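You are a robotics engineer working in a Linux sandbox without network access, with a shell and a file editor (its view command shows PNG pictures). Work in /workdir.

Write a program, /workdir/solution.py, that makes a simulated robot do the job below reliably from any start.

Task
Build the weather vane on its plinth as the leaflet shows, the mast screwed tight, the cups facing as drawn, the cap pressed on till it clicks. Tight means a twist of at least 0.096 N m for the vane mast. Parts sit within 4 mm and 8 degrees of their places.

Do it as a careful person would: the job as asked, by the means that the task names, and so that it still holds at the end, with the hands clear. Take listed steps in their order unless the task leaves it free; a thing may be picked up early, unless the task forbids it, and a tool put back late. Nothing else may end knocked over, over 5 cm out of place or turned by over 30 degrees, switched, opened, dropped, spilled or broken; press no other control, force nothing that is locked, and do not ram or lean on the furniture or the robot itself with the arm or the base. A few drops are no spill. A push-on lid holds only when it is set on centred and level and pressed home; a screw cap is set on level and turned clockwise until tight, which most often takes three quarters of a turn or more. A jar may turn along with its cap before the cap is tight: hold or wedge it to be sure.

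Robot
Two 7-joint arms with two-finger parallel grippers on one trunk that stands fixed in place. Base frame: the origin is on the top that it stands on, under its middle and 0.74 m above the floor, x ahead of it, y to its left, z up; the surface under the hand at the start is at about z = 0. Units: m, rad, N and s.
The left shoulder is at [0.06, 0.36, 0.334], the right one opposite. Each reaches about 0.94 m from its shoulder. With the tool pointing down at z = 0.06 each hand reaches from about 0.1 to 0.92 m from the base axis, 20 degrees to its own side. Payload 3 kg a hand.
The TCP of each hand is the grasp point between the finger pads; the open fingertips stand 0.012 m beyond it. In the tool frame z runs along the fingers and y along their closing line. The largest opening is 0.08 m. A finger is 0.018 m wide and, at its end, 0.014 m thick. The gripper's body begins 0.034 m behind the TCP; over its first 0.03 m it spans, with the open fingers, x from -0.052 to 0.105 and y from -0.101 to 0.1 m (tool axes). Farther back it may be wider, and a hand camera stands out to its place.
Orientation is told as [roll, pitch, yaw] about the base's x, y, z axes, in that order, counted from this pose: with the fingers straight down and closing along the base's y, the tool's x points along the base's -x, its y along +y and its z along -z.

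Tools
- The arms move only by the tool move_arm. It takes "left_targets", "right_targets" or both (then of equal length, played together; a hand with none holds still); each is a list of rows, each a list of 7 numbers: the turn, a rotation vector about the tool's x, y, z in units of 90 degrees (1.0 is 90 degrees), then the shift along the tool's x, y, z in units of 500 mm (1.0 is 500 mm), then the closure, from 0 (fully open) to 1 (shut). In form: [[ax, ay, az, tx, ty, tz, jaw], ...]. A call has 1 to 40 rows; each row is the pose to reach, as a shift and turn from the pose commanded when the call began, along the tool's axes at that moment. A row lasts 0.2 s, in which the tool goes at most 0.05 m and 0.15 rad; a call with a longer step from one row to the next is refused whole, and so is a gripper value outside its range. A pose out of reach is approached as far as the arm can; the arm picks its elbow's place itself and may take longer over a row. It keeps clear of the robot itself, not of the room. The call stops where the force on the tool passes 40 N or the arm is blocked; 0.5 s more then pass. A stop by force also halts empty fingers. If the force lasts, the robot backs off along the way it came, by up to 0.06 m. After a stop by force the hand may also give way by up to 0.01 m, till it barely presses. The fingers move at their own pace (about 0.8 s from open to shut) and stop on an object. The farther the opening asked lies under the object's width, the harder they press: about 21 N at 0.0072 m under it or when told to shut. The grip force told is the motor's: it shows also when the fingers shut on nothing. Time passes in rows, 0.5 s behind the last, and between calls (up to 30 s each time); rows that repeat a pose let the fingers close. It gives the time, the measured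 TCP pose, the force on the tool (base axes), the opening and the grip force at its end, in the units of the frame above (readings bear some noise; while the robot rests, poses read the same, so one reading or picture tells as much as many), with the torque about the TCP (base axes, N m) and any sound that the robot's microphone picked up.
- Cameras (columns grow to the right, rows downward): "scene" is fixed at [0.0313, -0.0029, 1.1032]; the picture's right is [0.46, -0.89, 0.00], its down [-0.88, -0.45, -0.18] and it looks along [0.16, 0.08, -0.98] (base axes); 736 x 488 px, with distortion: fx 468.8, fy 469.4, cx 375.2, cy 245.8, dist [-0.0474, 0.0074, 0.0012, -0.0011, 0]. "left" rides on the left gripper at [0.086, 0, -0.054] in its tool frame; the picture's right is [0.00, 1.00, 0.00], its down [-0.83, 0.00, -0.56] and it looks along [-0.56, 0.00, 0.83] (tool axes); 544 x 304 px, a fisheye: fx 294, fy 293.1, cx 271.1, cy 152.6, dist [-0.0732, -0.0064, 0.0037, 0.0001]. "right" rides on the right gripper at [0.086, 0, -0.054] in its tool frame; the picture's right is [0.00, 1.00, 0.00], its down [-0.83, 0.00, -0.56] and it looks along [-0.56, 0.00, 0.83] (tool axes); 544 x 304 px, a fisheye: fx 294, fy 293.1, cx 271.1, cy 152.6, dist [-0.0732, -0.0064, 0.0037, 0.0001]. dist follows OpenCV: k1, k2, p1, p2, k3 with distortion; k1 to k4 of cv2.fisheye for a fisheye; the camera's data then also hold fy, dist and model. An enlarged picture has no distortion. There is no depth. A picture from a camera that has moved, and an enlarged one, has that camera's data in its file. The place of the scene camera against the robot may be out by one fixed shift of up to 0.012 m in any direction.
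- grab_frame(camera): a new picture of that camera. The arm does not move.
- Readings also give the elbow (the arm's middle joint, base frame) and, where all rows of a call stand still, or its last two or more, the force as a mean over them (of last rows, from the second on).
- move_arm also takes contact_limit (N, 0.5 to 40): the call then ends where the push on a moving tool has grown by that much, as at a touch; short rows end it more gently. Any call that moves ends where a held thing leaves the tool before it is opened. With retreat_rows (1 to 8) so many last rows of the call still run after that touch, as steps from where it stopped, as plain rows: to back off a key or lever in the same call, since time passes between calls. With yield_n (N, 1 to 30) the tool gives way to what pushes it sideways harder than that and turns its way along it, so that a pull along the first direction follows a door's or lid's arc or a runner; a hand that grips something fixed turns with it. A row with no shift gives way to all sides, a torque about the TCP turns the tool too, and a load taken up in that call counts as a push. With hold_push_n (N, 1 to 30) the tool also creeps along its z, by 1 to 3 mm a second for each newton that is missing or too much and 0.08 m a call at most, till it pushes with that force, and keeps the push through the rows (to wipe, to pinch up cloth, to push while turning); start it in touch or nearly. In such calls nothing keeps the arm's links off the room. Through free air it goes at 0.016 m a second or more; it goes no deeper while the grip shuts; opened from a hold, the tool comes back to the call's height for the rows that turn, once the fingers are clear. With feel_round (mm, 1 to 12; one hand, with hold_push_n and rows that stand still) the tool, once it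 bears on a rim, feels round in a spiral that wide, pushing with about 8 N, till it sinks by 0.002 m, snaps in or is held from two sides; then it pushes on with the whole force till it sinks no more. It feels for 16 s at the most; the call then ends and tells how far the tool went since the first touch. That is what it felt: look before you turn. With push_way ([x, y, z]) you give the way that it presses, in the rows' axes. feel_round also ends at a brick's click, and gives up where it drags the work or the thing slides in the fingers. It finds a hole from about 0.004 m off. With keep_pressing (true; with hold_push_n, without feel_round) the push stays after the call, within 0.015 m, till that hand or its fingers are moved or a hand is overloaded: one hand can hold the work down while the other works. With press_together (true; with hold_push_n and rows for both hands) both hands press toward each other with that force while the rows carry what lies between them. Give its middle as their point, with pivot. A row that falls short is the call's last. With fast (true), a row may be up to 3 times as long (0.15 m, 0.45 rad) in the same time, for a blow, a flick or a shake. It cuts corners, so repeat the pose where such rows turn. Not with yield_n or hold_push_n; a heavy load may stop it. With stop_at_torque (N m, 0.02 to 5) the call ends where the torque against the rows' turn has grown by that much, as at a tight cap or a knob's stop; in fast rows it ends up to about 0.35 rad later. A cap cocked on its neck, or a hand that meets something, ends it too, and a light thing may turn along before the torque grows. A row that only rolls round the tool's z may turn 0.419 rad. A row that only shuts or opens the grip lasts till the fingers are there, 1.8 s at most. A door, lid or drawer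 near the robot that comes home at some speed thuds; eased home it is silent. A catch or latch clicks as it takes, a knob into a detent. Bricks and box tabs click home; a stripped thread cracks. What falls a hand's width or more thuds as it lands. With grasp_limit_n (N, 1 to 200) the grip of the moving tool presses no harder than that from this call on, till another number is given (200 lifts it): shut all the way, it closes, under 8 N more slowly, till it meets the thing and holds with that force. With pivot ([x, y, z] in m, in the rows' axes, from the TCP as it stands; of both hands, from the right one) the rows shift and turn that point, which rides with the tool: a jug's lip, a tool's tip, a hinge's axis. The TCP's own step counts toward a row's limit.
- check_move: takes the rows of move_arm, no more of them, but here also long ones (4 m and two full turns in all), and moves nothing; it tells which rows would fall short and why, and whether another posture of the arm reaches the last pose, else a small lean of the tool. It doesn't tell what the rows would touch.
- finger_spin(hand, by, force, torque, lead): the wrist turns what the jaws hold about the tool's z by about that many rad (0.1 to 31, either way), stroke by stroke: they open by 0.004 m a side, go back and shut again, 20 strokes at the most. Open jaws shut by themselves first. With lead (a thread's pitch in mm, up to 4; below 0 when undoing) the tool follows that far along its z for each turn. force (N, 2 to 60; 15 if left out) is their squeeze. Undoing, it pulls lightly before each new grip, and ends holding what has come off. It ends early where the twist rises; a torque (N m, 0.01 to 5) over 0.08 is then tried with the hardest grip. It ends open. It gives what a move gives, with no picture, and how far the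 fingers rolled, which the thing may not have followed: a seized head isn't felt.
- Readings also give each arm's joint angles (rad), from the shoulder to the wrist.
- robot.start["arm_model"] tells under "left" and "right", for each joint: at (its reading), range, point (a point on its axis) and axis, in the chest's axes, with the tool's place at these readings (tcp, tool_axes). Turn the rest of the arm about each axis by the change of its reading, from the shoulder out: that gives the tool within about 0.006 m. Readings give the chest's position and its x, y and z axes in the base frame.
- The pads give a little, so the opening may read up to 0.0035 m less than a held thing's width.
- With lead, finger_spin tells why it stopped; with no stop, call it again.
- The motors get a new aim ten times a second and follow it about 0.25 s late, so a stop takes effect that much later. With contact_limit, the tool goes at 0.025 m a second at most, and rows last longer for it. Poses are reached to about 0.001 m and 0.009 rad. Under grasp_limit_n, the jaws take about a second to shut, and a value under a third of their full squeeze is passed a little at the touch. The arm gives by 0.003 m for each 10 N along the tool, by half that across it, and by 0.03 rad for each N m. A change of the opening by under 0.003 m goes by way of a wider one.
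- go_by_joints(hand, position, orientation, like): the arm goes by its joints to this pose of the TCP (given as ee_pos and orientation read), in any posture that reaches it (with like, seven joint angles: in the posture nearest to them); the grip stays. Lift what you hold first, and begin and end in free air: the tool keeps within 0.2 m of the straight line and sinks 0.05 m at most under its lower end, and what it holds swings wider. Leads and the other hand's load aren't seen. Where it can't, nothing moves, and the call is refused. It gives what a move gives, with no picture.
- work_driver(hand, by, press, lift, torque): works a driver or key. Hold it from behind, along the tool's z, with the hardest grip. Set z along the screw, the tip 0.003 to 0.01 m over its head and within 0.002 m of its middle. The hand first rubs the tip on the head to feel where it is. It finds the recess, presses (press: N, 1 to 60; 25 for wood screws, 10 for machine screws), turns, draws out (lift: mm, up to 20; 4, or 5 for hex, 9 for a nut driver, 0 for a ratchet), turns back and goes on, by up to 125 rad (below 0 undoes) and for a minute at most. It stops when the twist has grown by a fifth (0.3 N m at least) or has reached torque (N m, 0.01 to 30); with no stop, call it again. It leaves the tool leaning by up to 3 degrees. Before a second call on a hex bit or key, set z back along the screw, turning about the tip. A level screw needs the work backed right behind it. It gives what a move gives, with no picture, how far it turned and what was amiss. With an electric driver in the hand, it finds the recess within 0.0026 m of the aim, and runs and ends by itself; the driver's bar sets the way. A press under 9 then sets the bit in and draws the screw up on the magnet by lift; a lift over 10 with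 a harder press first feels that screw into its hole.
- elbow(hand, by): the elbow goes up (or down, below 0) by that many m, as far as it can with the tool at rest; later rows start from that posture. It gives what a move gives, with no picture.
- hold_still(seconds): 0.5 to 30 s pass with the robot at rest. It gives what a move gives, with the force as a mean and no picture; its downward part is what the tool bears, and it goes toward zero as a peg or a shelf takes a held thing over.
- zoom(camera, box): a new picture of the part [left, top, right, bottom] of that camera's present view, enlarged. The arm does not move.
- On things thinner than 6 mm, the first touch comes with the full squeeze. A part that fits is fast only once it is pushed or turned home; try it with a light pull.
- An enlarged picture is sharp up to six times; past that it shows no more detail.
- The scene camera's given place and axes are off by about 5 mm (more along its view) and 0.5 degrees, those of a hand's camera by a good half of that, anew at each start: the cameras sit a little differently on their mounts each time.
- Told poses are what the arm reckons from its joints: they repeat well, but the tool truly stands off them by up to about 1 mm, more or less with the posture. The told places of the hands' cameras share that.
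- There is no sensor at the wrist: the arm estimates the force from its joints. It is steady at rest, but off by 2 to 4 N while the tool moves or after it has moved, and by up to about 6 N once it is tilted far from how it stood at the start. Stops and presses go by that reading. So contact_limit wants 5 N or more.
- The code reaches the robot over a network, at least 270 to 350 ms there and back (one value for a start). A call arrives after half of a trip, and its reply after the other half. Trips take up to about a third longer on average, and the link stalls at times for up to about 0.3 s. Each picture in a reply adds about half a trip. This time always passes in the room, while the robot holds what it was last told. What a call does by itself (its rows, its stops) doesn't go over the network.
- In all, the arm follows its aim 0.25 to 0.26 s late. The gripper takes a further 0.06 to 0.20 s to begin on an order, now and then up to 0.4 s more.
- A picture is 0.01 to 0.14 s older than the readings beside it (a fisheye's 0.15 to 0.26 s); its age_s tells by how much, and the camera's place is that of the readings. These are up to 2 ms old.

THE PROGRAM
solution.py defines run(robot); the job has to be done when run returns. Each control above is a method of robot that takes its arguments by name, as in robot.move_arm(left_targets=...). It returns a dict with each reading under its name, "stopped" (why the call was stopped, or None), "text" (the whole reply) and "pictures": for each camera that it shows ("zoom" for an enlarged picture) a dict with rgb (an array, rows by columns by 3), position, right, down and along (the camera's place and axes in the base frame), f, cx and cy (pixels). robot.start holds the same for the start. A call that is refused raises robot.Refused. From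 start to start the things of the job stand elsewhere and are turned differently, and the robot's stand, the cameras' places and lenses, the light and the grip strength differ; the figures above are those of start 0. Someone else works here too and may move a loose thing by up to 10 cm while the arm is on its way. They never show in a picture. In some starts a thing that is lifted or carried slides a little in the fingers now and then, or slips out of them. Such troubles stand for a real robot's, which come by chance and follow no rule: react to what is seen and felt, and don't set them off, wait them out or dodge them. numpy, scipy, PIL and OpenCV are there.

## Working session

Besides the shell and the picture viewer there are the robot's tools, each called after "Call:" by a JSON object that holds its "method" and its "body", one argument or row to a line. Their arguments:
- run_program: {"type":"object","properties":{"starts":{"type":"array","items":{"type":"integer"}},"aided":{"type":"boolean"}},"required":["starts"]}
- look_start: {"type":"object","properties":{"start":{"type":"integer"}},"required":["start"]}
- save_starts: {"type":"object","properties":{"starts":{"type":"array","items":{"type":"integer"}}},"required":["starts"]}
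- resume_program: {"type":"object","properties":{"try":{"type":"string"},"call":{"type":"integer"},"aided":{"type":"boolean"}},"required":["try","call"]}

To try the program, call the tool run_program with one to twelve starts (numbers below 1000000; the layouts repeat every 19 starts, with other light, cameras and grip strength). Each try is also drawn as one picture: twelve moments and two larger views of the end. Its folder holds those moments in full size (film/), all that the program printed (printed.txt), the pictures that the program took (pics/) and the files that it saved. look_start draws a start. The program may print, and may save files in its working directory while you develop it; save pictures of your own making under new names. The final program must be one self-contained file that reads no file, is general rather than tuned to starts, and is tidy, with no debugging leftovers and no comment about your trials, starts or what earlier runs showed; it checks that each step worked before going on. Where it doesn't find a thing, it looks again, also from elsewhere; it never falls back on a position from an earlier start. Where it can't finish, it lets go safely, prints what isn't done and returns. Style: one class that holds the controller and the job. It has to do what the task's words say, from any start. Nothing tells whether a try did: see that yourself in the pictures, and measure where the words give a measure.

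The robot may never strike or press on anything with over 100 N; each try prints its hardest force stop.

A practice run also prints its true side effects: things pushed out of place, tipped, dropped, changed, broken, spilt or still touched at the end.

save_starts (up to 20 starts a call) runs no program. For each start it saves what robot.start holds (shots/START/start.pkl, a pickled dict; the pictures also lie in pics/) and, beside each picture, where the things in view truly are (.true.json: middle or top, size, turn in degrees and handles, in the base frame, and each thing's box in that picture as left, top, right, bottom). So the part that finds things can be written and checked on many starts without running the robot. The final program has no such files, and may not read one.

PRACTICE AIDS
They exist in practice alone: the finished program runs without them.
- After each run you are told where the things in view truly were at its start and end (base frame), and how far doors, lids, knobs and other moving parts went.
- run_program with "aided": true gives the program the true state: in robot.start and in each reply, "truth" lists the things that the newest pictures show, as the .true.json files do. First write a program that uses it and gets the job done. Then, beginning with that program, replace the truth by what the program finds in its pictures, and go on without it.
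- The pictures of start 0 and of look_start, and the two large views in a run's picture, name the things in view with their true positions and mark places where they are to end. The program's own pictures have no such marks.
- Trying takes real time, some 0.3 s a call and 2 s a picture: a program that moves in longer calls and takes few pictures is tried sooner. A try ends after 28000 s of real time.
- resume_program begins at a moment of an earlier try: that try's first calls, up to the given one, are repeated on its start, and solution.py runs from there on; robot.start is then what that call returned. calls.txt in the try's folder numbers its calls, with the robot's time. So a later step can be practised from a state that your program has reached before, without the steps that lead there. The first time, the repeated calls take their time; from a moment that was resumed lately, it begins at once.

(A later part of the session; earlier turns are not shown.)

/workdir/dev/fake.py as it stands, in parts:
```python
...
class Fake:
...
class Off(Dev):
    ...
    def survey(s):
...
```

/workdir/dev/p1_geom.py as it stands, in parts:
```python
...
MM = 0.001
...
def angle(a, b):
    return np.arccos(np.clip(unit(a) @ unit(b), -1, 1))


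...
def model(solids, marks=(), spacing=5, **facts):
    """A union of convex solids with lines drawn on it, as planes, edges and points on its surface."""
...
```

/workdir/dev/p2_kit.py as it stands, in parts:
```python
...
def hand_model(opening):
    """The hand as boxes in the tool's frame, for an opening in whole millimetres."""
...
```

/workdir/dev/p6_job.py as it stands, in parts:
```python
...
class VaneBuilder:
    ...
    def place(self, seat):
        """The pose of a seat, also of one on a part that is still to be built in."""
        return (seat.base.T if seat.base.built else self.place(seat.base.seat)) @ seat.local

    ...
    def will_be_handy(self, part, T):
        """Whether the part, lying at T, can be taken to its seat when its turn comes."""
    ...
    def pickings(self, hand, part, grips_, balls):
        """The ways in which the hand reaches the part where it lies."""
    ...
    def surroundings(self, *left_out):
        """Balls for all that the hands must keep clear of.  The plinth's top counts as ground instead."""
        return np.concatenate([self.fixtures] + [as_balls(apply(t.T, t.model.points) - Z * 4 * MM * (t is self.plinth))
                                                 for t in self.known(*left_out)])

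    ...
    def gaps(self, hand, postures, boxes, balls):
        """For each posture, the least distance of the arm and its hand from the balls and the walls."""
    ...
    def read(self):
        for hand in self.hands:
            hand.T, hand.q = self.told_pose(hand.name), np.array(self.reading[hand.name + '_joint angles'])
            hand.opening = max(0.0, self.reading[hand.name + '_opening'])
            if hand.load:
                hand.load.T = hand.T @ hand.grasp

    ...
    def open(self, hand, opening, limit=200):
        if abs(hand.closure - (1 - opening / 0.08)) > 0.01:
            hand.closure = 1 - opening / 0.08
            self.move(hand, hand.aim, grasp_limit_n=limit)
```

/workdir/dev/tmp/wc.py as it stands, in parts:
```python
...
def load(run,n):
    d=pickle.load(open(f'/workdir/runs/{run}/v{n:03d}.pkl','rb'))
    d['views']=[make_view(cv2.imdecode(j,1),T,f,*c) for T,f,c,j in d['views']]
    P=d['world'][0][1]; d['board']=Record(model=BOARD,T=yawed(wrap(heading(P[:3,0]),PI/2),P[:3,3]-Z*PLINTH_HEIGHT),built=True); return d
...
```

Call:
{"method": "run_program", "body": {
  "starts": [100,101,102,103,104,105]
}}

```text
start 100: the program ran to its end; ended at 723 s after 280 calls; force stops 0; side effects: none; picture: runs/020_start100/film.png
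truly, at the start (base frame, m): north tile middle [0.245, 0.265, 0.044], turned 0.0 degrees; east tile middle [0.245, 0.165, 0.044], turned 0.0 degrees; south tile middle [0.245, 0.315, 0.044], turned 0.0 degrees; west tile middle [0.245, 0.215, 0.044], turned 0.0 degrees; bearing bead middle [0.47, 0.07, 0.026], turned -90.0 degrees; arrow shaft middle [0.455, 0.255, 0.029], turned -90.0 degrees; arrow head middle [0.36, 0.173, 0.041], turned -90.0 degrees; tail fin middle [0.36, 0.315, 0.044], turned -90.0 degrees; spacer tube middle [0.47, 0.005, 0.04], turned -90.0 degrees; rotor cross middle [0.405, -0.295, 0.03], turned -45.0 degrees; wind cup middle [0.189, -0.252, 0.047], turned 93.0 degrees; wind cup middle [0.21, -0.15, 0.047], turned -113.0 degrees; wind cup middle [0.318, -0.133, 0.047], turned 156.0 degrees; wind cup middle [0.304, -0.374, 0.035], turned -73.0 degrees; vane mast middle [0.47, -0.14, 0.115], turned -90.0 degrees; spindle cap middle [0.47, -0.065, 0.028], turned -90.0 degrees
truly, at the end (base frame, m): north tile middle [0.245, 0.265, 0.044], turned 0.0 degrees; east tile middle [0.245, 0.165, 0.044], turned 0.0 degrees; south tile middle [0.245, 0.315, 0.044], turned 0.0 degrees; west tile middle [0.245, 0.215, 0.044], turned 0.0 degrees; bearing bead middle [0.47, 0.07, 0.026], turned -90.0 degrees; arrow shaft middle [0.455, 0.255, 0.029], turned -90.0 degrees; arrow head middle [0.36, 0.173, 0.041], turned -90.0 degrees; tail fin middle [0.36, 0.315, 0.044], turned -90.0 degrees; spacer tube middle [0.47, 0.005, 0.04], turned -90.0 degrees; rotor cross middle [0.405, -0.295, 0.03], turned -45.0 degrees; wind cup middle [0.189, -0.252, 0.047], turned 93.0 degrees; wind cup middle [0.292, -0.266, 0.047], turned -54.0 degrees; wind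 cup middle [0.318, -0.133, 0.047], turned 156.0 degrees; wind cup middle [0.304, -0.374, 0.035], turned -73.0 degrees; vane mast middle [0.305, -0.005, 0.14], turned -42.0 degrees; spindle cap middle [0.472, -0.195, 0.028], turned -14.0 degrees
Trying again, as there is no room to tighten the mast.
Trying again, as there is no room to tighten the mast.
Trying again, as there is no room to tighten the mast.
Trying again, as there is no room to tighten the mast.
Trying again, as there is no room to tighten the mast.
Trying again, as there is no room to tighten the mast.
Trying again, as there is no room to tighten the mast.
Trying again, as there is no room to tighten the mast.
Trying again, as there is no room to tighten the mast.
Trying again, as there is no room to tighten the mast.
Stopped, as there is no room to tighten the mast.
Not done: mast, tile, bead, shaft, fin, head, spacer, cross, cup, cap.

start 101: the program ran to its end; ended at 1165 s after 576 calls; force stops 0; side effects: none; picture: runs/020_start101/film.png
truly, at the start (base frame, m): north tile middle [0.245, 0.265, 0.044], turned 0.0 degrees; east tile middle [0.245, 0.165, 0.044], turned 0.0 degrees; south tile middle [0.245, 0.315, 0.044], turned 0.0 degrees; west tile middle [0.245, 0.215, 0.044], turned 0.0 degrees; bearing bead middle [0.47, 0.07, 0.026], turned -90.0 degrees; arrow shaft middle [0.455, 0.255, 0.029], turned -90.0 degrees; arrow head middle [0.36, 0.173, 0.041], turned -90.0 degrees; tail fin middle [0.36, 0.315, 0.044], turned -90.0 degrees; spacer tube middle [0.47, 0.005, 0.04], turned -90.0 degrees; rotor cross middle [0.405, -0.295, 0.03], turned -45.0 degrees; wind cup middle [0.248, -0.328, 0.047], turned -149.0 degrees; wind cup middle [0.408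, -0.122, 0.047], turned 49.0 degrees; wind cup middle [0.204, -0.197, 0.047], turned -68.0 degrees; wind cup middle [0.241, -0.487, 0.024], turned -178.0 degrees; vane mast middle [0.47, -0.14, 0.115], turned -90.0 degrees; spindle cap middle [0.47, -0.065, 0.028], turned -90.0 degrees
truly, at the end (base frame, m): north tile middle [0.358, -0.005, 0.056], turned -90.0 degrees; east tile middle [0.305, -0.058, 0.056], turned -1.0 degrees; south tile middle [0.252, -0.005, 0.056], turned -90.0 degrees; west tile middle [0.306, 0.048, 0.056], turned -1.0 degrees; bearing bead middle [0.305, -0.005, 0.135], turned -84.0 degrees; arrow shaft middle [0.305, -0.005, 0.152], turned 89.0 degrees; arrow head middle [0.303, -0.096, 0.169], turned -91.0 degrees; tail fin middle [0.307, 0.085, 0.172], turned -91.0 degrees; spacer tube middle [0.305, -0.005, 0.183], turned 1.0 degrees; rotor cross middle [0.305, -0.005, 0.215], turned -1.0 degrees; wind cup middle [0.304, -0.071, 0.232], turned -91.0 degrees; wind cup middle [0.306, 0.061, 0.232], turned 90.0 degrees; wind cup middle [0.371, -0.006, 0.232], turned -1.0 degrees; wind cup middle [0.239, -0.004, 0.232], turned 179.0 degrees; vane mast middle [0.305, -0.005, 0.14], turned -59.0 degrees; spindle cap middle [0.305, -0.005, 0.237], turned -89.0 degrees
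The weather vane is built.

start 102: the program ran to its end; ended at 1197 s after 604 calls; force stops 0; side effects: none; picture: runs/020_start102/film.png
truly, at the start (base frame, m): north tile middle [0.245, 0.265, 0.044], turned 0.0 degrees; east tile middle [0.245, 0.165, 0.044], turned 0.0 degrees; south tile middle [0.245, 0.315, 0.044], turned 0.0 degrees; west tile middle [0.245, 0.215, 0.044], turned 0.0 degrees; bearing bead middle [0.47, 0.07, 0.026], turned -90.0 degrees; arrow shaft middle [0.455, 0.255, 0.029], turned -90.0 degrees; arrow head middle [0.36, 0.173, 0.041], turned -90.0 degrees; tail fin middle [0.36, 0.315, 0.044], turned -90.0 degrees; spacer tube middle [0.47, 0.005, 0.04], turned -90.0 degrees; rotor cross middle [0.405, -0.295, 0.03], turned -45.0 degrees; wind cup middle [0.193, -0.256, 0.047], turned -121.0 degrees; wind cup middle [0.344, -0.118, 0.047], turned 93.0 degrees; wind cup middle [0.243, -0.188, 0.047], turned 71.0 degrees; wind cup middle [0.2, -0.345, 0.047], turned 21.0 degrees; vane mast middle [0.47, -0.14, 0.115], turned -90.0 degrees; spindle cap middle [0.47, -0.065, 0.028], turned -90.0 degrees
truly, at the end (base frame, m): north tile middle [0.358, -0.006, 0.056], turned -90.0 degrees; east tile middle [0.305, -0.058, 0.056], turned -1.0 degrees; south tile middle [0.252, -0.005, 0.056], turned -90.0 degrees; west tile middle [0.306, 0.048, 0.056], turned 0.0 degrees; bearing bead middle [0.305, -0.005, 0.135], turned -151.0 degrees; arrow shaft middle [0.305, -0.005, 0.152], turned 89.0 degrees; arrow head middle [0.304, -0.097, 0.169], turned -91.0 degrees; tail fin middle [0.307, 0.084, 0.172], turned -91.0 degrees; spacer tube middle [0.305, -0.005, 0.183], turned -91.0 degrees; rotor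 cross middle [0.305, -0.005, 0.215], turned -1.0 degrees; wind cup middle [0.304, -0.072, 0.232], turned -91.0 degrees; wind cup middle [0.306, 0.061, 0.232], turned 89.0 degrees; wind cup middle [0.239, -0.004, 0.232], turned 179.0 degrees; wind cup middle [0.371, -0.007, 0.232], turned -1.0 degrees; vane mast middle [0.305, -0.005, 0.14], turned -60.0 degrees; spindle cap middle [0.305, -0.005, 0.237], turned 122.0 degrees
Trying again, as the cross is not where it was.
Trying again, as the cup is not to be seen at its seat.
The weather vane is built.

start 103: the program ran to its end; ended at 1167 s after 604 calls; force stops 0; side effects: none; picture: runs/020_start103/film.png
truly, at the start (base frame, m): north tile middle [0.245, 0.265, 0.044], turned 0.0 degrees; east tile middle [0.245, 0.165, 0.044], turned 0.0 degrees; south tile middle [0.245, 0.315, 0.044], turned 0.0 degrees; west tile middle [0.245, 0.215, 0.044], turned 0.0 degrees; bearing bead middle [0.47, 0.07, 0.026], turned -90.0 degrees; arrow shaft middle [0.455, 0.255, 0.029], turned -90.0 degrees; arrow head middle [0.36, 0.173, 0.041], turned -90.0 degrees; tail fin middle [0.36, 0.315, 0.044], turned -90.0 degrees; spacer tube middle [0.47, 0.005, 0.04], turned -90.0 degrees; rotor cross middle [0.405, -0.295, 0.03], turned -45.0 degrees; wind cup middle [0.209, -0.126, 0.047], turned 38.0 degrees; wind cup middle [0.421, 0.008, 0.047], turned -35.0 degrees; wind cup middle [0.416, -0.08, 0.047], turned 114.0 degrees; wind cup middle [0.209, -0.274, 0.047], turned -50.0 degrees; vane mast middle [0.47, -0.14, 0.115], turned -90.0 degrees; spindle cap middle [0.47, -0.065, 0.028], turned -90.0 degrees
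truly, at the end (base frame, m): north tile middle [0.358, -0.006, 0.056], turned -91.0 degrees; east tile middle [0.305, -0.058, 0.056], turned -1.0 degrees; south tile middle [0.252, -0.005, 0.056], turned -91.0 degrees; west tile middle [0.306, 0.048, 0.056], turned 0.0 degrees; bearing bead middle [0.305, -0.005, 0.135], turned -151.0 degrees; arrow shaft middle [0.305, -0.005, 0.152], turned 90.0 degrees; arrow head middle [0.305, -0.097, 0.169], turned -90.0 degrees; tail fin middle [0.305, 0.084, 0.172], turned -90.0 degrees; spacer tube middle [0.305, -0.005, 0.183], turned -89.0 degrees; rotor cross middle [0.305, -0.005, 0.215], turned 0.0 degrees; wind cup middle [0.305, -0.071, 0.232], turned -91.0 degrees; wind cup middle [0.306, 0.061, 0.232], turned 90.0 degrees; wind cup middle [0.239, -0.005, 0.232], turned 180.0 degrees; wind cup middle [0.371, -0.006, 0.232], turned 0.0 degrees; vane mast middle [0.305, -0.005, 0.14], turned -60.0 degrees; spindle cap middle [0.305, -0.005, 0.237], turned -30.0 degrees
Trying again, as the cup slipped out of the fingers.
The weather vane is built.

start 104: the program ran to its end; ended at 1221 s after 558 calls; force stops 0; side effects: none; picture: runs/020_start104/film.png
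truly, at the start (base frame, m): north tile middle [0.245, 0.215, 0.044], turned 0.0 degrees; east tile middle [0.245, 0.115, 0.044], turned 0.0 degrees; south tile middle [0.245, 0.265, 0.044], turned 0.0 degrees; west tile middle [0.245, 0.165, 0.044], turned 0.0 degrees; bearing bead middle [0.47, 0.02, 0.026], turned -90.0 degrees; arrow shaft middle [0.455, 0.205, 0.029], turned -90.0 degrees; arrow head middle [0.36, 0.123, 0.041], turned -90.0 degrees; tail fin middle [0.36, 0.265, 0.044], turned -90.0 degrees; spacer tube middle [0.47, -0.045, 0.04], turned -90.0 degrees; rotor cross middle [0.405, -0.345, 0.03], turned -45.0 degrees; wind cup middle [0.245, -0.35, 0.048], turned -90.0 degrees; wind cup middle [0.349, -0.183, 0.047], turned 3.0 degrees; wind cup middle [0.207, -0.044, 0.047], turned 83.0 degrees; wind cup middle [0.208, -0.448, 0.047], turned 45.0 degrees; vane mast middle [0.47, -0.19, 0.115], turned -90.0 degrees; spindle cap middle [0.47, -0.115, 0.028], turned -90.0 degrees
truly, at the end (base frame, m): north tile middle [0.358, -0.056, 0.056], turned -91.0 degrees; east tile middle [0.305, -0.108, 0.056], turned 0.0 degrees; south tile middle [0.252, -0.055, 0.056], turned -91.0 degrees; west tile middle [0.306, -0.002, 0.056], turned 0.0 degrees; bearing bead middle [0.305, -0.055, 0.135], turned 166.0 degrees; arrow shaft middle [0.305, -0.055, 0.152], turned -90.0 degrees; arrow head middle [0.305, -0.147, 0.169], turned -90.0 degrees; tail fin middle [0.306, 0.034, 0.172], turned -90.0 degrees; spacer tube middle [0.305, -0.055, 0.183], turned -29.0 degrees; rotor cross middle [0.305, -0.055, 0.215], turned -1.0 degrees; wind cup middle [0.304, -0.121, 0.232], turned -91.0 degrees; wind cup middle [0.306, 0.011, 0.232], turned 89.0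 degrees; wind cup middle [0.239, -0.054, 0.232], turned -180.0 degrees; wind cup middle [0.371, -0.057, 0.232], turned -1.0 degrees; vane mast middle [0.305, -0.055, 0.14], turned -62.0 degrees; spindle cap middle [0.47, -0.115, 0.028], turned -90.0 degrees
Trying again, as no part of it can be reached.
Trying again, as no part of it can be reached.
Trying again, as no part of it can be reached.
Stopped, as no part of it can be reached.
Not done: cap, fin, head, cup.

start 105: the program ran to its end; ended at 1460 s after 772 calls; force stops 0; side effects: none; picture: runs/020_start105/film.png
truly, at the start (base frame, m): north tile middle [0.245, 0.265, 0.044], turned 0.0 degrees; east tile middle [0.245, 0.165, 0.044], turned 0.0 degrees; south tile middle [0.245, 0.315, 0.044], turned 0.0 degrees; west tile middle [0.245, 0.215, 0.044], turned 0.0 degrees; bearing bead middle [0.47, 0.07, 0.026], turned -90.0 degrees; arrow shaft middle [0.455, 0.255, 0.029], turned -90.0 degrees; arrow head middle [0.36, 0.173, 0.041], turned -90.0 degrees; tail fin middle [0.36, 0.315, 0.044], turned -90.0 degrees; spacer tube middle [0.47, 0.005, 0.04], turned -90.0 degrees; rotor cross middle [0.405, -0.295, 0.03], turned -45.0 degrees; wind cup middle [0.223, -0.338, 0.047], turned 79.0 degrees; wind cup middle [0.29, -0.111, 0.047], turned -117.0 degrees; wind cup middle [0.356, -0.111, 0.047], turned 121.0 degrees; wind cup middle [0.21, -0.239, 0.047], turned -36.0 degrees; vane mast middle [0.47, -0.14, 0.115], turned -90.0 degrees; spindle cap middle [0.47, -0.065, 0.028], turned -90.0 degrees
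truly, at the end (base frame, m): north tile middle [0.358, -0.004, 0.056], turned -90.0 degrees; east tile middle [0.305, -0.058, 0.056], turned 0.0 degrees; south tile middle [0.252, -0.004, 0.056], turned 90.0 degrees; west tile middle [0.305, 0.048, 0.056], turned 180.0 degrees; bearing bead middle [0.305, -0.004, 0.135], turned -67.0 degrees; arrow shaft middle [0.305, -0.004, 0.152], turned 89.0 degrees; arrow head middle [0.303, -0.096, 0.169], turned -91.0 degrees; tail fin middle [0.306, 0.085, 0.172], turned -91.0 degrees; spacer tube middle [0.305, -0.004, 0.183], turned -29.0 degrees; rotor cross middle [0.305, -0.004, 0.215], turned 0.0 degrees; wind cup middle [0.305, -0.07, 0.232], turned -90.0 degrees; wind cup middle [0.239, -0.004, 0.232], turned 180.0 degrees; wind cup middle [0.371, -0.005, 0.232], turned 0.0 degrees; wind cup middle [0.306, 0.062, 0.232], turned 90.0 degrees; vane mast middle [0.305, -0.004, 0.14], turned -59.0 degrees; spindle cap middle [0.305, -0.004, 0.237], turned -32.0 degrees
Trying again, as the tile has slid in the fingers.
Trying again, as a pose is out of reach.
Trying again, as the cup does not go in.
Trying again, as the cup did not stay where it was put.
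Trying again, as the cup slipped out of the fingers.
The weather vane is built.
```

View /workdir/runs/020_start100/film.png

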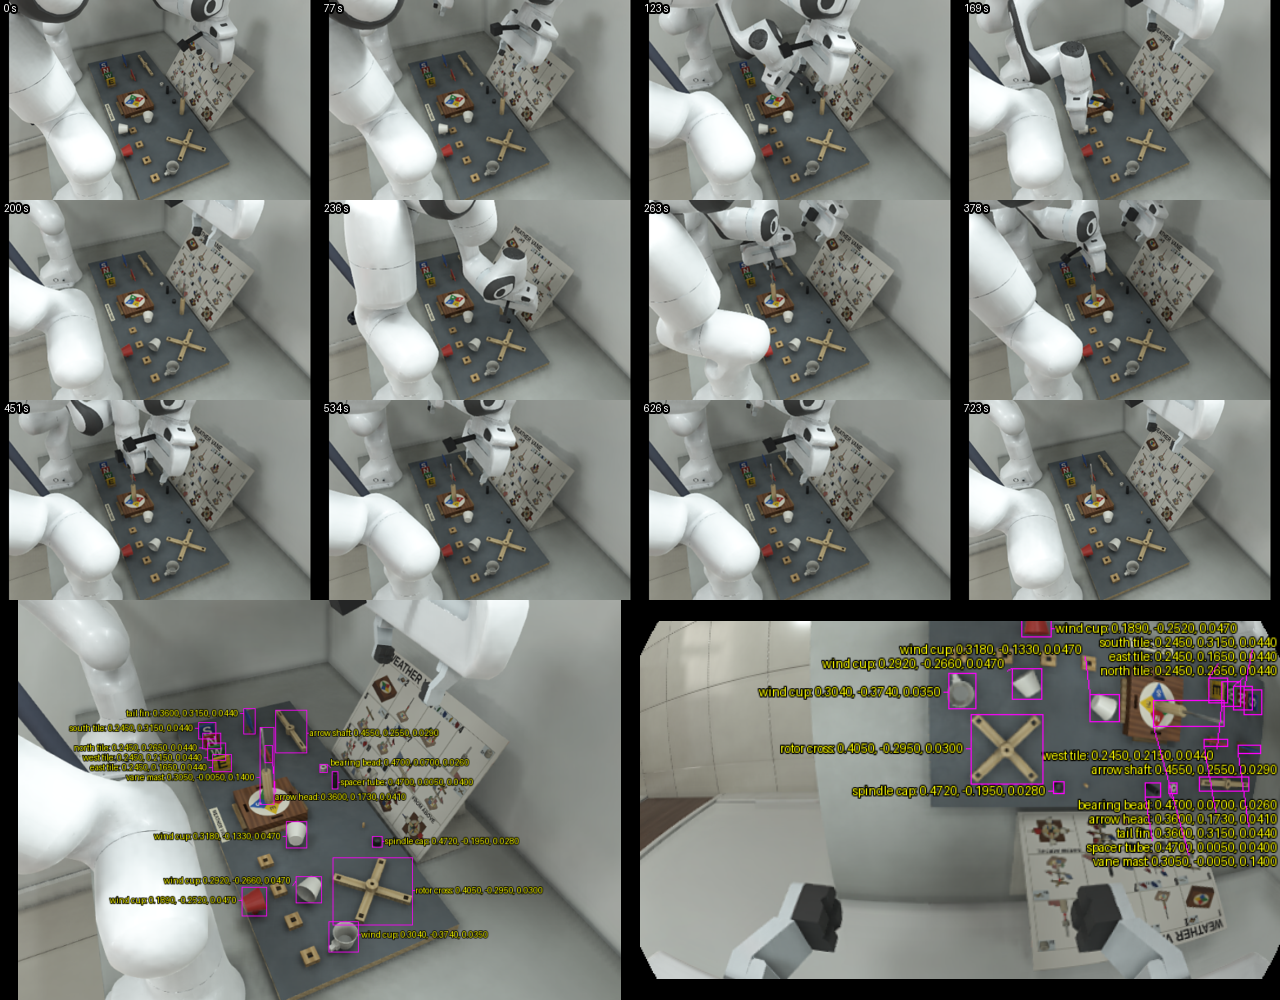

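```bash
cd /workdir; cat dev/fake.py; ls runs/020_start100 runs/020_start100/pics | head -20; head -c 1500 runs/020_start100/calls.txt
```

```text
"""kinematic stand-in for the robot: checks planning offline (no pictures)"""
import sys,json
src=''.join(open(f'/workdir/dev/{p}.py').read() for p in('p1_geom','p2_kit','p3_fit','p4_arm','p5_find','p6_job','harness'))
exec(compile(src,'all','exec'))
class Fake:
    class Refused(Exception): pass
    def __init__(s,n):
        s.start=pickle.load(open(f'/workdir/shots/{n}/start.pkl','rb'))
        tr=json.load(open(f'/workdir/shots/{n}/pics/000_scene.true.json')); tr=tr if isinstance(tr,list) else tr['things']
        for h in('left','right'):
            try: t2=json.load(open(f'/workdir/shots/{n}/pics/000_{h}.true.json')); tr+=[t for t in(t2 if isinstance(t2,list) else t2['things']) if not any(t['centre']==u['centre'] for u in tr)]
            except FileNotFoundError: pass
        if n==6: tr.append(dict(name='wind cup',centre=[0.241,-0.487,0.024],yaw=-178.0,tilt=168))
        s.start['truth']=tr
        s.r={k:v for k,v in s.start.items()}; s.r['text']=''; s.r['stopped']=None; s.arm={h:make_arm(s.start['arm_model'][h],np.array([0,0,.334])) for h in('left','right')}; s.n=0
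    def put(s,h,T,q):
        s.r[h+'_ee_pos']=T[:3,3].round(5).tolist(); s.r[h+'_orientation']=Rotation.from_matrix(T[:3,:3]@TOOL_DOWN).as_euler('xyz').round(5).tolist(); s.r[h+'_joint angles']=list(q); return dict(s.r)
    def go_by_joints(s,hand,position,orientation,like):
        s.r['clock']+=1.5+np.abs(np.array(like)-s.r[hand+'_joint angles']).max()*1.2; s.n+=1
        return s.put(hand,pose(position,Rotation.from_euler('xyz',orientation).as_matrix()@TOOL_DOWN),like)
    def move_arm(s,**k):
        h='left' if 'left_targets' in k else 'right'; row=np.array(k[h+'_targets'][-1]); assert len(k[h+'_targets'])<=40
        T=pose(s.r[h+'_ee_pos'],Rotation.from_euler('xyz',s.r[h+'_orientation']).as_matrix()@TOOL_DOWN)@pose(row[3:6]*.5,rot(row[:3]*PI/2))
        s.r[h+'_opening']=0.08*(1-row[6]) if row[6]<1 else s.width; s.r['clock']+=1+0.2*len(k[h+'_targets'])
        q,c=inverse(s.arm[h],T,np.array(s.r[h+'_joint angles']))
        if not np.isfinite(c[0]): print('   ?? move out of planned reach',h,T[:3,3].round(3),q.round(2))
        return dict(s.put(h,T,q[0]),text='click' if k.get('contact_limit')==14 else '')
    def finger_spin(s,**k): return dict(s.r,stopped=None,text='',**{'fingers rolled':min(k['by'],9)})
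class Off(Dev):
    def save(s): pass
    def zoom(s,*a): return Record()
    def calibrate(s,hand): hand.calibrated=True
    def inspect(s,*a): return True
    def watch(s,*a): return True
    def feel(s,*a): return 0
    def survey(s):
        s.overview(True)
        if s.plinth.T is None:
            th=[from_truth(t) for t in s.robot.start['truth'] if t['name'] in NAMES]; cups=[t for t in th if t.name=='cup']; cups[RED].colour='red'
            yc=[t for t in th if t.name=='mast'][0].T[1,3]+0.14
            s.plinth.T=pose([0.305,yc-0.005,0.0435]); s.board.T=pose([0.305,yc-0.005,0.019]); s.walls=s.board.T[:2,3]+ROOM
            for p in s.parts:
                t=next(t for t in th if (t.name,t.colour)==(p.name,p.colour)); th=[x for x in th if x is not t]; p.T=t.T
                if t.tilt>30:
                    R=rot(Z*heading(t.T[:3,0]))@aligning(p.model.rests[3 if t.tilt<80 else 2 if t.tilt<100 else 5],-Z)@yawed(PI*0)[:3,:3]; c=apply(t.T,p.model.middle)-R@p.model.middle; c[2]=s.ground(c)-(p.model.corners@R[2]).min(); p.T=pose(c,R)
        grid=apply(s.board.T,[(x,y,0) for x in np.arange(-0.09,0.171,0.01) for y in np.arange(-0.37,0.371,0.01)])
        pts=np.concatenate([apply(t.T,t.model.points) for t in s.known()])
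        s.free=grid[cdist(grid[:,:2],pts[:,:2]).min(1)>0.025]
        if s.pins is None: s.pins=as_balls(np.array([p.T[:3,3] for p in s.parts if not p.model.peg])+Z*0.009,3*MM)
        yc=s.board.T[1,3]+0.005; hs=[box(30,30,(9,9))+(245,yc/MM+y,19) for y in(-150,-225,-300,-375)]+[box(44,18,(9,9))+(245,yc/MM+y,19) for y in(165,215,265,315)]+[box(16,36,(9,9))+(360,yc/MM+y,19) for y in(185,305)]
        hs=np.concatenate(hs)*MM; s.free=s.free[cdist(s.free[:,:2],hs[:,:2]).min(1)>0.018]
        s.fixtures=np.concatenate([s.stand,s.pins,as_balls(hs),as_balls(apply(s.board.T,LEAFLET),0.008),as_balls(apply(s.board.T,BOARD_RIM-Z*4*MM))]); s.unsure=False
    def go_to(s,o):
        s.robot.width=o.grip.width; super().go_to(o)
        if o.seat: print(f"->{getattr(o.seat.base,'name','board'):6s} tilt {np.degrees(angle(o.T[:3,2],-Z)):.0f} c{o.cost:.1f} drop{o.drop*1e3:.0f} t{s.reading['clock']:.0f} j{s.robot.n} cpu{time.process_time()-s.c0:.0f}")
        else: print(f"  {o.part.name:6s}{o.part.colour:7s}{o.hand.name[0]} w{o.grip.width*1e3:.0f} tilt {np.degrees(angle(o.T[:3,2],-Z)):.0f} c{o.cost:.1f}",end=' ')
RED=0
if __name__=='__main__':
  os.chdir('/tmp')
  for n in map(int,sys.argv[1:]):
    print('start',n); d=Off(Fake(n)); d.c0=time.process_time()
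    try: d.build()
    except StopIteration: print('no truth')
    print('END',n,'t%.0f'%d.reading['clock'],'cpu%.0f'%(time.process_time()-d.c0),'j',d.robot.n)
runs/020_start100:
calls.txt
film
film.png
pics
printed.txt
solution.py

runs/020_start100/pics:
000_left.json
000_left.png
000_right.json
000_right.png
000_scene.json
000_scene.png
003_zoom.json
003_zoom.png
004_zoom.json
004_zoom.png
005_zoom.json
1 2.1 s go_by_joints
2 4.0 s go_by_joints
3 4.4 s zoom
4 4.9 s zoom
5 5.5 s zoom
6 6.0 s zoom
7 6.5 s zoom
8 7.0 s zoom
9 7.5 s zoom
10 8.1 s zoom
11 8.6 s zoom
12 9.1 s zoom
13 41.0 s go_by_joints
14 42.9 s go_by_joints
15 43.2 s zoom
16 43.7 s zoom
17 44.2 s zoom
18 44.8 s zoom
19 45.2 s zoom
20 45.7 s zoom
21 77.3 s go_by_joints
22 79.2 s go_by_joints
23 79.5 s zoom
24 80.0 s zoom
25 80.5 s zoom
26 81.0 s zoom
27 81.5 s zoom
28 82.0 s zoom
29 101.6 s go_by_joints
30 102.0 s zoom
31 105.3 s go_by_joints
32 105.7 s zoom
33 108.7 s go_by_joints
34 109.1 s zoom
35 113.3 s go_by_joints
36 113.6 s zoom
37 122.8 s go_by_joints
38 123.1 s zoom
39 128.2 s go_by_joints
40 128.5 s zoom
41 133.8 s go_by_joints
42 134.1 s zoom
43 137.2 s go_by_joints
44 139.3 s go_by_joints
45 139.6 s zoom
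46 159.8 s move_arm
47 165.3 s go_by_joints
48 169.5 s go_by_joints
49 169.9 s zoom
50 172.5 s move_arm
51 174.4 s move_arm
52 176.5 s move_arm
53 176.9 s zoom
54 179.8 s go_by_joints
55 180.1 s zoom
56 181.8 s move_arm
57 185.4 s move_arm
58 186.5 s move_arm
59 187.8 s move_arm
60 189.6 s move_arm
61 189.9 s zoom
62 195.4 s go_by_joints
63 198.4 s go_by_joints
64 200.1 s move_arm
65 203.8 s go_by_joints
66 205.5 s go_by_joints
67 205.8 s zoom
68 208.6 s move_arm
69 210.2 s move_arm
70 212.3 s move_arm
71 212.6 s zoom
72 215.9 s go_by_joints
73 218.9 s go_by_joints
74 221.5 s go_by_joints
75 221.9 s zoom
76 223.6 s move_arm
77 227.6 s move_arm
78 228.7 s move_arm
79 229.9 s move_arm
80 231.8 s move_a
```

Call:
{"method": "save_starts", "body": {
  "starts": [100,104]
}}

```text
shots/100: start.pkl, pics/000_scene.true.json, pics/000_right.true.json, pics/000_left.true.json
shots/104: start.pkl, pics/000_scene.true.json, pics/000_right.true.json, pics/000_left.true.json
```

```bash
cd /workdir && python3 - <<'EOF'
import pickle,numpy as np,glob
for n in (0,1,2,5,9,100,104):
    s=pickle.load(open(f'shots/{n}/start.pkl','rb'))
    print(n,s['chest position'],np.round(s['arm_model']['left']['point'][1],4),np.round(s['arm_model']['right']['point'][1],4))
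EOF
(OMP_NUM_THREADS=1 python3 dev/fake.py 100 > /tmp/f100.txt 2>&1 &) ; OMP_NUM_THREADS=1 python3 dev/fake.py 104 > /tmp/f104.txt 2>&1; sleep 5; cat /tmp/f100.txt /tmp/f104.txt
```

```text
0 [0.0, 0.0001, 0.3339] [0.06 0.36 0.  ] [ 0.06 -0.36  0.  ]
1 [-0.0001, 0.0002, 0.3341] [0.06 0.36 0.  ] [ 0.06 -0.36  0.  ]
2 [0.0, 0.0002, 0.334] [0.06 0.36 0.  ] [ 0.06 -0.36  0.  ]
5 [-0.0001, -0.0001, 0.3341] [0.06 0.36 0.  ] [ 0.06 -0.36  0.  ]
9 [-0.0001, -0.0, 0.3338] [0.06 0.36 0.  ] [ 0.06 -0.36  0.  ]
100 [0.0, 0.0001, 0.3341] [0.06 0.36 0.  ] [ 0.06 -0.36  0.  ]
104 [-0.0001, -0.0, 0.334] [0.06 0.36 0.  ] [ 0.06 -0.36  0.  ]
start 100
  cup   white  l w36 tilt 30 c0.7 ->board  tilt 30 c1.2 drop0 t21 j5 cpu8
  cap   black  r w18 tilt 10 c1.2 ->board  tilt 10 c0.9 drop0 t57 j13 cpu12
  mast  wood   r w6 tilt 0 c0.1 ->plinth tilt 0 c0.1 drop0 t80 j16 cpu14
  mast  wood   r w6 tilt 0 c0.1   mast  wood   l w20 tilt 60 c1.4   tile  red    l w6 tilt 50 c0.6 ->plinth tilt 50 c0.5 drop0 t165 j27 cpu18
  tile  green  l w6 tilt 40 c0.4 ->plinth tilt 40 c0.7 drop0 t201 j33 cpu22
  tile  blue   l w6 tilt 40 c0.5 ->plinth tilt 40 c0.6 drop0 t237 j40 cpu25
  tile  yellow l w6 tilt 40 c0.4 ->plinth tilt 40 c0.7 drop0 t273 j47 cpu30
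  bead  white  l w18 tilt 10 c0.6 ->mast   tilt 10 c1.7 drop64 t300 j51 cpu32
  shaft wood   l w24 tilt 10 c0.7 ->mast   tilt 10 c1.2 drop52 t334 j57 cpu34
  fin   blue   r w4 tilt 10 c1.3 ->shaft  tilt 10 c0.9 drop0 t365 j61 cpu36
  head  red    r w4 tilt 10 c0.5 ->shaft  tilt 10 c0.7 drop0 t401 j67 cpu37
  spacerblack  r w14 tilt 10 c0.1 ->mast   tilt 10 c0.4 drop8 t436 j73 cpu41
  cross wood   r w24 tilt 20 c0.2 ->mast   tilt 20 c0.1 drop0 t476 j80 cpu42
  cup   white  l w36 tilt 0 c0.5 ->cross  tilt 0 c0.1 drop0 t514 j87 cpu45
  cup   white  r w36 tilt 30 c0.4 ->cross  tilt 30 c0.4 drop0 t550 j93 cpu46
  cup   white  r w36 tilt 30 c1.2 ->cross  tilt 62 c1.0 drop0 t584 j99 cpu49
  cup   red    l w36 tilt 30 c1.1 ->cross  tilt 30 c0.5 drop0 t626 j107 cpu51
  cap   black  r w18 tilt 0 c0.3 ->mast   tilt 0 c0.4 drop0 t659 j113 cpu53
  cap   black  r w0 tilt 0 c0.1 The weather vane is built.
END 100 t712 cpu55 j 120
start 104
  cup   white  l w33 tilt 30 c1.0 ->board  tilt 30 c0.4 drop0 t21 j6 cpu10
  cap   black  r w18 tilt 10 c1.1 ->board  tilt 10 c1.5 drop0 t50 j11 cpu13
  mast  wood   r w6 tilt 0 c0.1 ->plinth tilt 0 c0.1 drop0 t73 j14 cpu15
  mast  wood   r w6 tilt 0 c0.1   mast  wood   r w20 tilt 70 c0.9   tile  red    l w6 tilt 40 c0.9 ->plinth tilt 40 c0.7 drop0 t161 j26 cpu23
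  tile  green  l w6 tilt 40 c0.4 ->plinth tilt 40 c0.7 drop0 t197 j33 cpu26
  tile  blue   l w6 tilt 40 c0.9 ->plinth tilt 40 c0.7 drop0 t238 j41 cpu30
  tile  yellow l w6 tilt 40 c0.4 ->plinth tilt 40 c0.9 drop0 t280 j51 cpu33
  bead  white  l w18 tilt 10 c0.4 ->mast   tilt 10 c1.8 drop64 t309 j56 cpu35
  shaft wood   l w24 tilt 10 c0.6 ->mast   tilt 10 c1.2 drop52 t358 j67 cpu39
  fin   blue   l w4 tilt 10 c1.0 ->shaft  tilt 10 c0.1 drop0 t389 j72 cpu40
  head  red    r w4 tilt 10 c0.5 ->shaft  tilt 10 c0.8 drop0 t423 j79 cpu42
  spacerblack  r w14 tilt 10 c0.1 ->mast   tilt 10 c0.4 drop8 t457 j85 cpu43
  cross wood   r w24 tilt 20 c0.2 ->mast   tilt 20 c0.1 drop0 t495 j91 cpu45
  cup   white  l w36 tilt 30 c1.0 ->cross  tilt 30 c0.2 drop0 t528 j97 cpu47
  cup   white  r w36 tilt 0 c0.9 ->cross  tilt 0 c0.1 drop0 t560 j102 cpu48
  cup   white  r w36 tilt 62 c1.5 ->cross  tilt 62 c0.8 drop0 t592 j107 cpu50
  cup   red    r w36 tilt 48 c0.8 ->cross  tilt 48 c0.5 drop0 t625 j114 cpu52
  cap   black  r w18 tilt 10 c0.2 ->mast   tilt 10 c0.4 drop0 t655 j119 cpu53
  cap   black  r w0 tilt 0 c0.1 The weather vane is built.
END 104 t706 cpu55 j 126
```

```bash
cd /workdir && cat > dev/tmp/cap.py <<'EOF'
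import sys; sys.argv=sys.argv[:1]+sys.argv[1:]
__name__='x'; exec(open('/workdir/dev/fake.py').read())
os.chdir('/tmp')
def allok(opts):
    ok=[]
    for o in opts:
        while o.checks and np.isfinite(o.cost): o.cost+=o.checks.pop()(o)
        if np.isfinite(o.cost): ok.append(o)
    return ok
for n in map(int,sys.argv[1:]):
    d=Off(Fake(n)); d.c0=0; d.survey(); cap=d.parts[-1]
    print('start',n,'yc',d.board.T[1,3].round(3),'handy',d.will_be_handy(cap,cap.T))
    for p in d.parts[:-1]: p.T=d.place(p.seat); p.built=True
    for h in d.hands:
        opts=d.pickings(h,cap,cap.model.grips,d.surroundings(cap)); ok=allok(opts)
        print(' ',h.name,len(opts),'ok',len(ok),[f"t{np.degrees(angle(o.T[:3,2],-Z)):.0f} c{o.cost:.1f} gap{d.gaps(h,o.postures,hand_model(round(o.opening/MM)).boxes,o.balls).min()/MM:.0f}" for o in sorted(ok,key=lambda o:o.cost)[:6]])
EOF
OMP_NUM_THREADS=1 python3 dev/tmp/cap.py 0 2 3 9 1; grep -n "" runs/020_start104/calls.txt | sed -n '1,30p' | tr '\n' ';'
```

```text
start 0 yc 0.095 handy False
  left 195 ok 0 []
  right 197 ok 0 []
start 2 yc 0.045 handy False
  left 199 ok 0 []
  right 195 ok 0 []
start 3 yc -0.005 handy False
  left 191 ok 0 []
  right 199 ok 0 []
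start 9 yc -0.055 handy False
  left 181 ok 0 []
  right 202 ok 0 []
start 1 yc -0.105 handy False
  left 167 ok 0 []
  right 204 ok 0 []
1:1 2.4 s go_by_joints;2:2 4.5 s go_by_joints;3:3 4.8 s zoom;4:4 5.3 s zoom;5:5 5.9 s zoom;6:6 6.4 s zoom;7:7 6.9 s zoom;8:8 7.4 s zoom;9:9 7.9 s zoom;10:10 8.5 s zoom;11:11 9.0 s zoom;12:12 9.5 s zoom;13:13 41.4 s go_by_joints;14:14 43.3 s go_by_joints;15:15 43.6 s zoom;16:16 44.1 s zoom;17:17 44.6 s zoom;18:18 45.1 s zoom;19:19 45.6 s zoom;20:20 46.1 s zoom;21:21 77.7 s go_by_joints;22:22 79.5 s go_by_joints;23:23 79.8 s zoom;24:24 80.3 s zoom;25:25 80.8 s zoom;26:26 81.3 s zoom;27:27 81.8 s zoom;28:28 82.3 s zoom;29:29 100.7 s go_by_joints;30:30 102.2 s go_by_joints;
```

```bash
cd /workdir && for r in runs/017_* runs/018_start44; do echo $r; grep "option.*\(cap\|board\)" $r/log.txt | cut -c1-110 | head -8; done; awk '{t=$2; if (t-p>14) print $0, t-p; p=t}' runs/020_start104/calls.txt | tr '\n' ';'
```

```text
runs/017_start25
  78.5  option black cap left to None w18 tilt0 cost1.1 drop0 at [472. -64.  35.]
 115.0  option black cap left to board w17 tilt2 cost0.7 drop0 at [ 286. -245.   34.]
runs/017_start30
  51.3  option white cup left to board w34 tilt0 cost0.5 drop0 at [ 219. -184.   56.]
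  64.2  option black cap right to None w18 tilt10 cost1.0 drop0 at [471. -65.  35.]
  84.6  option black cap right to board w17 tilt8 cost1.0 drop0 at [ 474. -216.   34.]
 987.7  option black cap right to None w18 tilt1 cost0.3 drop0 at [ 475. -216.   36.]
1002.9  option black cap right to mast w17 tilt0 cost0.6 drop0 at [306.  -4. 243.]
1028.8  option black cap right to None w0 tilt2 cost0.1 drop0 at [306.  -5. 264.]
runs/017_start31
  83.4  option white cup right to board w36 tilt44 cost0.4 drop0 at [ 216. -187.   57.]
 107.6  option white cup right to board w32 tilt40 cost0.3 drop0 at [ 291. -275.   67.]
 145.1  option red cup right to board w36 tilt60 cost0.6 drop0 at [ 288. -372.   56.]
 467.3  option black cap right to None w18 tilt0 cost0.3 drop0 at [469. -64.  37.]
 489.7  option black cap right to board w17 tilt1 cost0.2 drop0 at [ 475. -195.   35.]
1141.1  option white cup right to board w36 tilt45 cost1.0 drop0 at [ 461. -372.   57.]
runs/017_start33
  63.1  option black cap left to None w18 tilt10 cost0.8 drop0 at [470. -64.  36.]
 100.0  option black cap left to board w17 tilt8 cost1.0 drop0 at [ 296. -294.   34.]
1036.9  option black cap left to None w18 tilt0 cost0.9 drop0 at [ 297. -295.   36.]
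1054.4  option black cap left to mast w17 tilt0 cost0.4 drop0 at [305.  -4. 245.]
1082.2  option black cap left to None w0 tilt2 cost0.1 drop0 at [306.  -4. 264.]
runs/017_start34
  50.3  option white cup right to board w34 tilt63 cost1.7 drop0 at [ 274. -354.   55.]
  64.4  option black cap left to None w18 tilt0 cost1.3 drop0 at [471. -65.  35.]
  78.5  option black cap left to board w17 tilt0 cost0.9 drop0 at [ 286. -265.   34.]
 961.4  option black cap left to None w18 tilt0 cost0.8 drop0 at [ 285. -265.   35.]
 979.2  option black cap left to mast w17 tilt1 cost0.3 drop0 at [305.  -4. 245.]
1012.9  option black cap left to None w0 tilt2 cost0.1 drop0 at [306.  -5. 265.]
runs/017_start35
  82.4  option white cup left to board w35 tilt15 cost0.9 drop0 at [ 280. -275.   55.]
  96.7  option black cap left to None w18 tilt10 cost0.9 drop0 at [469.  36.  33.]
 115.6  option black cap left to board w17 tilt8 cost1.7 drop0 at [ 305. -203.   33.]
 717.9  option blue fin left to board w3 tilt9 cost1.0 drop0 at [415. 391.  63.]
1147.4  option black cap left to None w18 tilt0 cost0.6 drop0 at [ 306. -204.   33.]
1166.6  option black cap left to mast w17 tilt0 cost0.5 drop0 at [305.  96. 243.]
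1191.9  option black cap left to None w0 tilt1 cost0.1 drop0 at [305.  96. 264.]
runs/017_start36
  80.7  option white cup left to board w32 tilt40 cost1.5 drop0 at [ 224. -367.   66.]
 300.9  option black cap right to None w18 tilt10 cost0.3 drop0 at [471. -65.  36.]
 321.3  option black cap right to board w17 tilt10 cost0.2 drop0 at [ 476. -185.   35.]
 948.9  option white cup right to board w40 tilt27 cost1.0 drop0 at [ 333. -280.   43.]
1007.2  option black cap right to None w18 tilt0 cost0.4 drop0 at [ 475. -186.   35.]
1021.1  option black cap right to mast w17 tilt1 cost0.4 drop0 at [305.  -4. 244.]
1044.9  option black cap right to None w0 tilt1 cost0.1 drop0 at [305.  -4. 264.]
runs/017_start37
  49.0  option white cup right to board w36 tilt30 cost0.5 drop0 at [ 311. -278.   58.]
 255.6  option black cap right to None w18 tilt0 cost0.4 drop0 at [470. -64.  37.]
 277.0  option black cap right to board w17 tilt2 cost0.2 drop0 at [ 475. -164.   36.]
 865.1  option black cap right to None w18 tilt0 cost0.3 drop0 at [ 475. -164.   35.]
 880.7  option black cap right to mast w16 tilt17 cost0.2 drop0 at [297.  -5. 252.]
 979.0  option black cap right to mast w16 tilt0 cost0.5 drop0 at [306.  -5. 252.]
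1010.8  option black cap left to None w0 tilt1 cost0.1 drop0 at [304.  -5. 265.]
runs/018_start44
 308.0  option black cap right to None w18 tilt0 cost0.4 drop0 at [471. -64.  34.]
 345.1  option black cap right to board w17 tilt1 cost0.2 drop0 at [ 475. -184.   33.]
 441.1  option white cup right to board w36 tilt30 cost1.2 drop0 at [ 392. -373.   35.]
1031.1  option black cap right to None w18 tilt0 cost0.5 drop0 at [ 475. -184.   35.]
1049.8  option black cap right to mast w17 tilt0 cost0.4 drop0 at [305.  -5. 244.]
1078.4  option black cap right to None w0 tilt0 cost0.1 drop0 at [306.  -5. 264.]
13 41.4 s go_by_joints 31.9;21 77.7 s go_by_joints 31.6;29 100.7 s go_by_joints 18.4;39 139.7 s go_by_joints 21.5;61 211.2 s move_arm 15.4;78 271.6 s move_arm 31.6;107 372.2 s finger_spin 63.5;108 410.5 s finger_spin 38.3;129 493.5 s go_by_joints 34.1;158 571.9 s move_arm 31.5;184 637.6 s move_arm 31.4;
```

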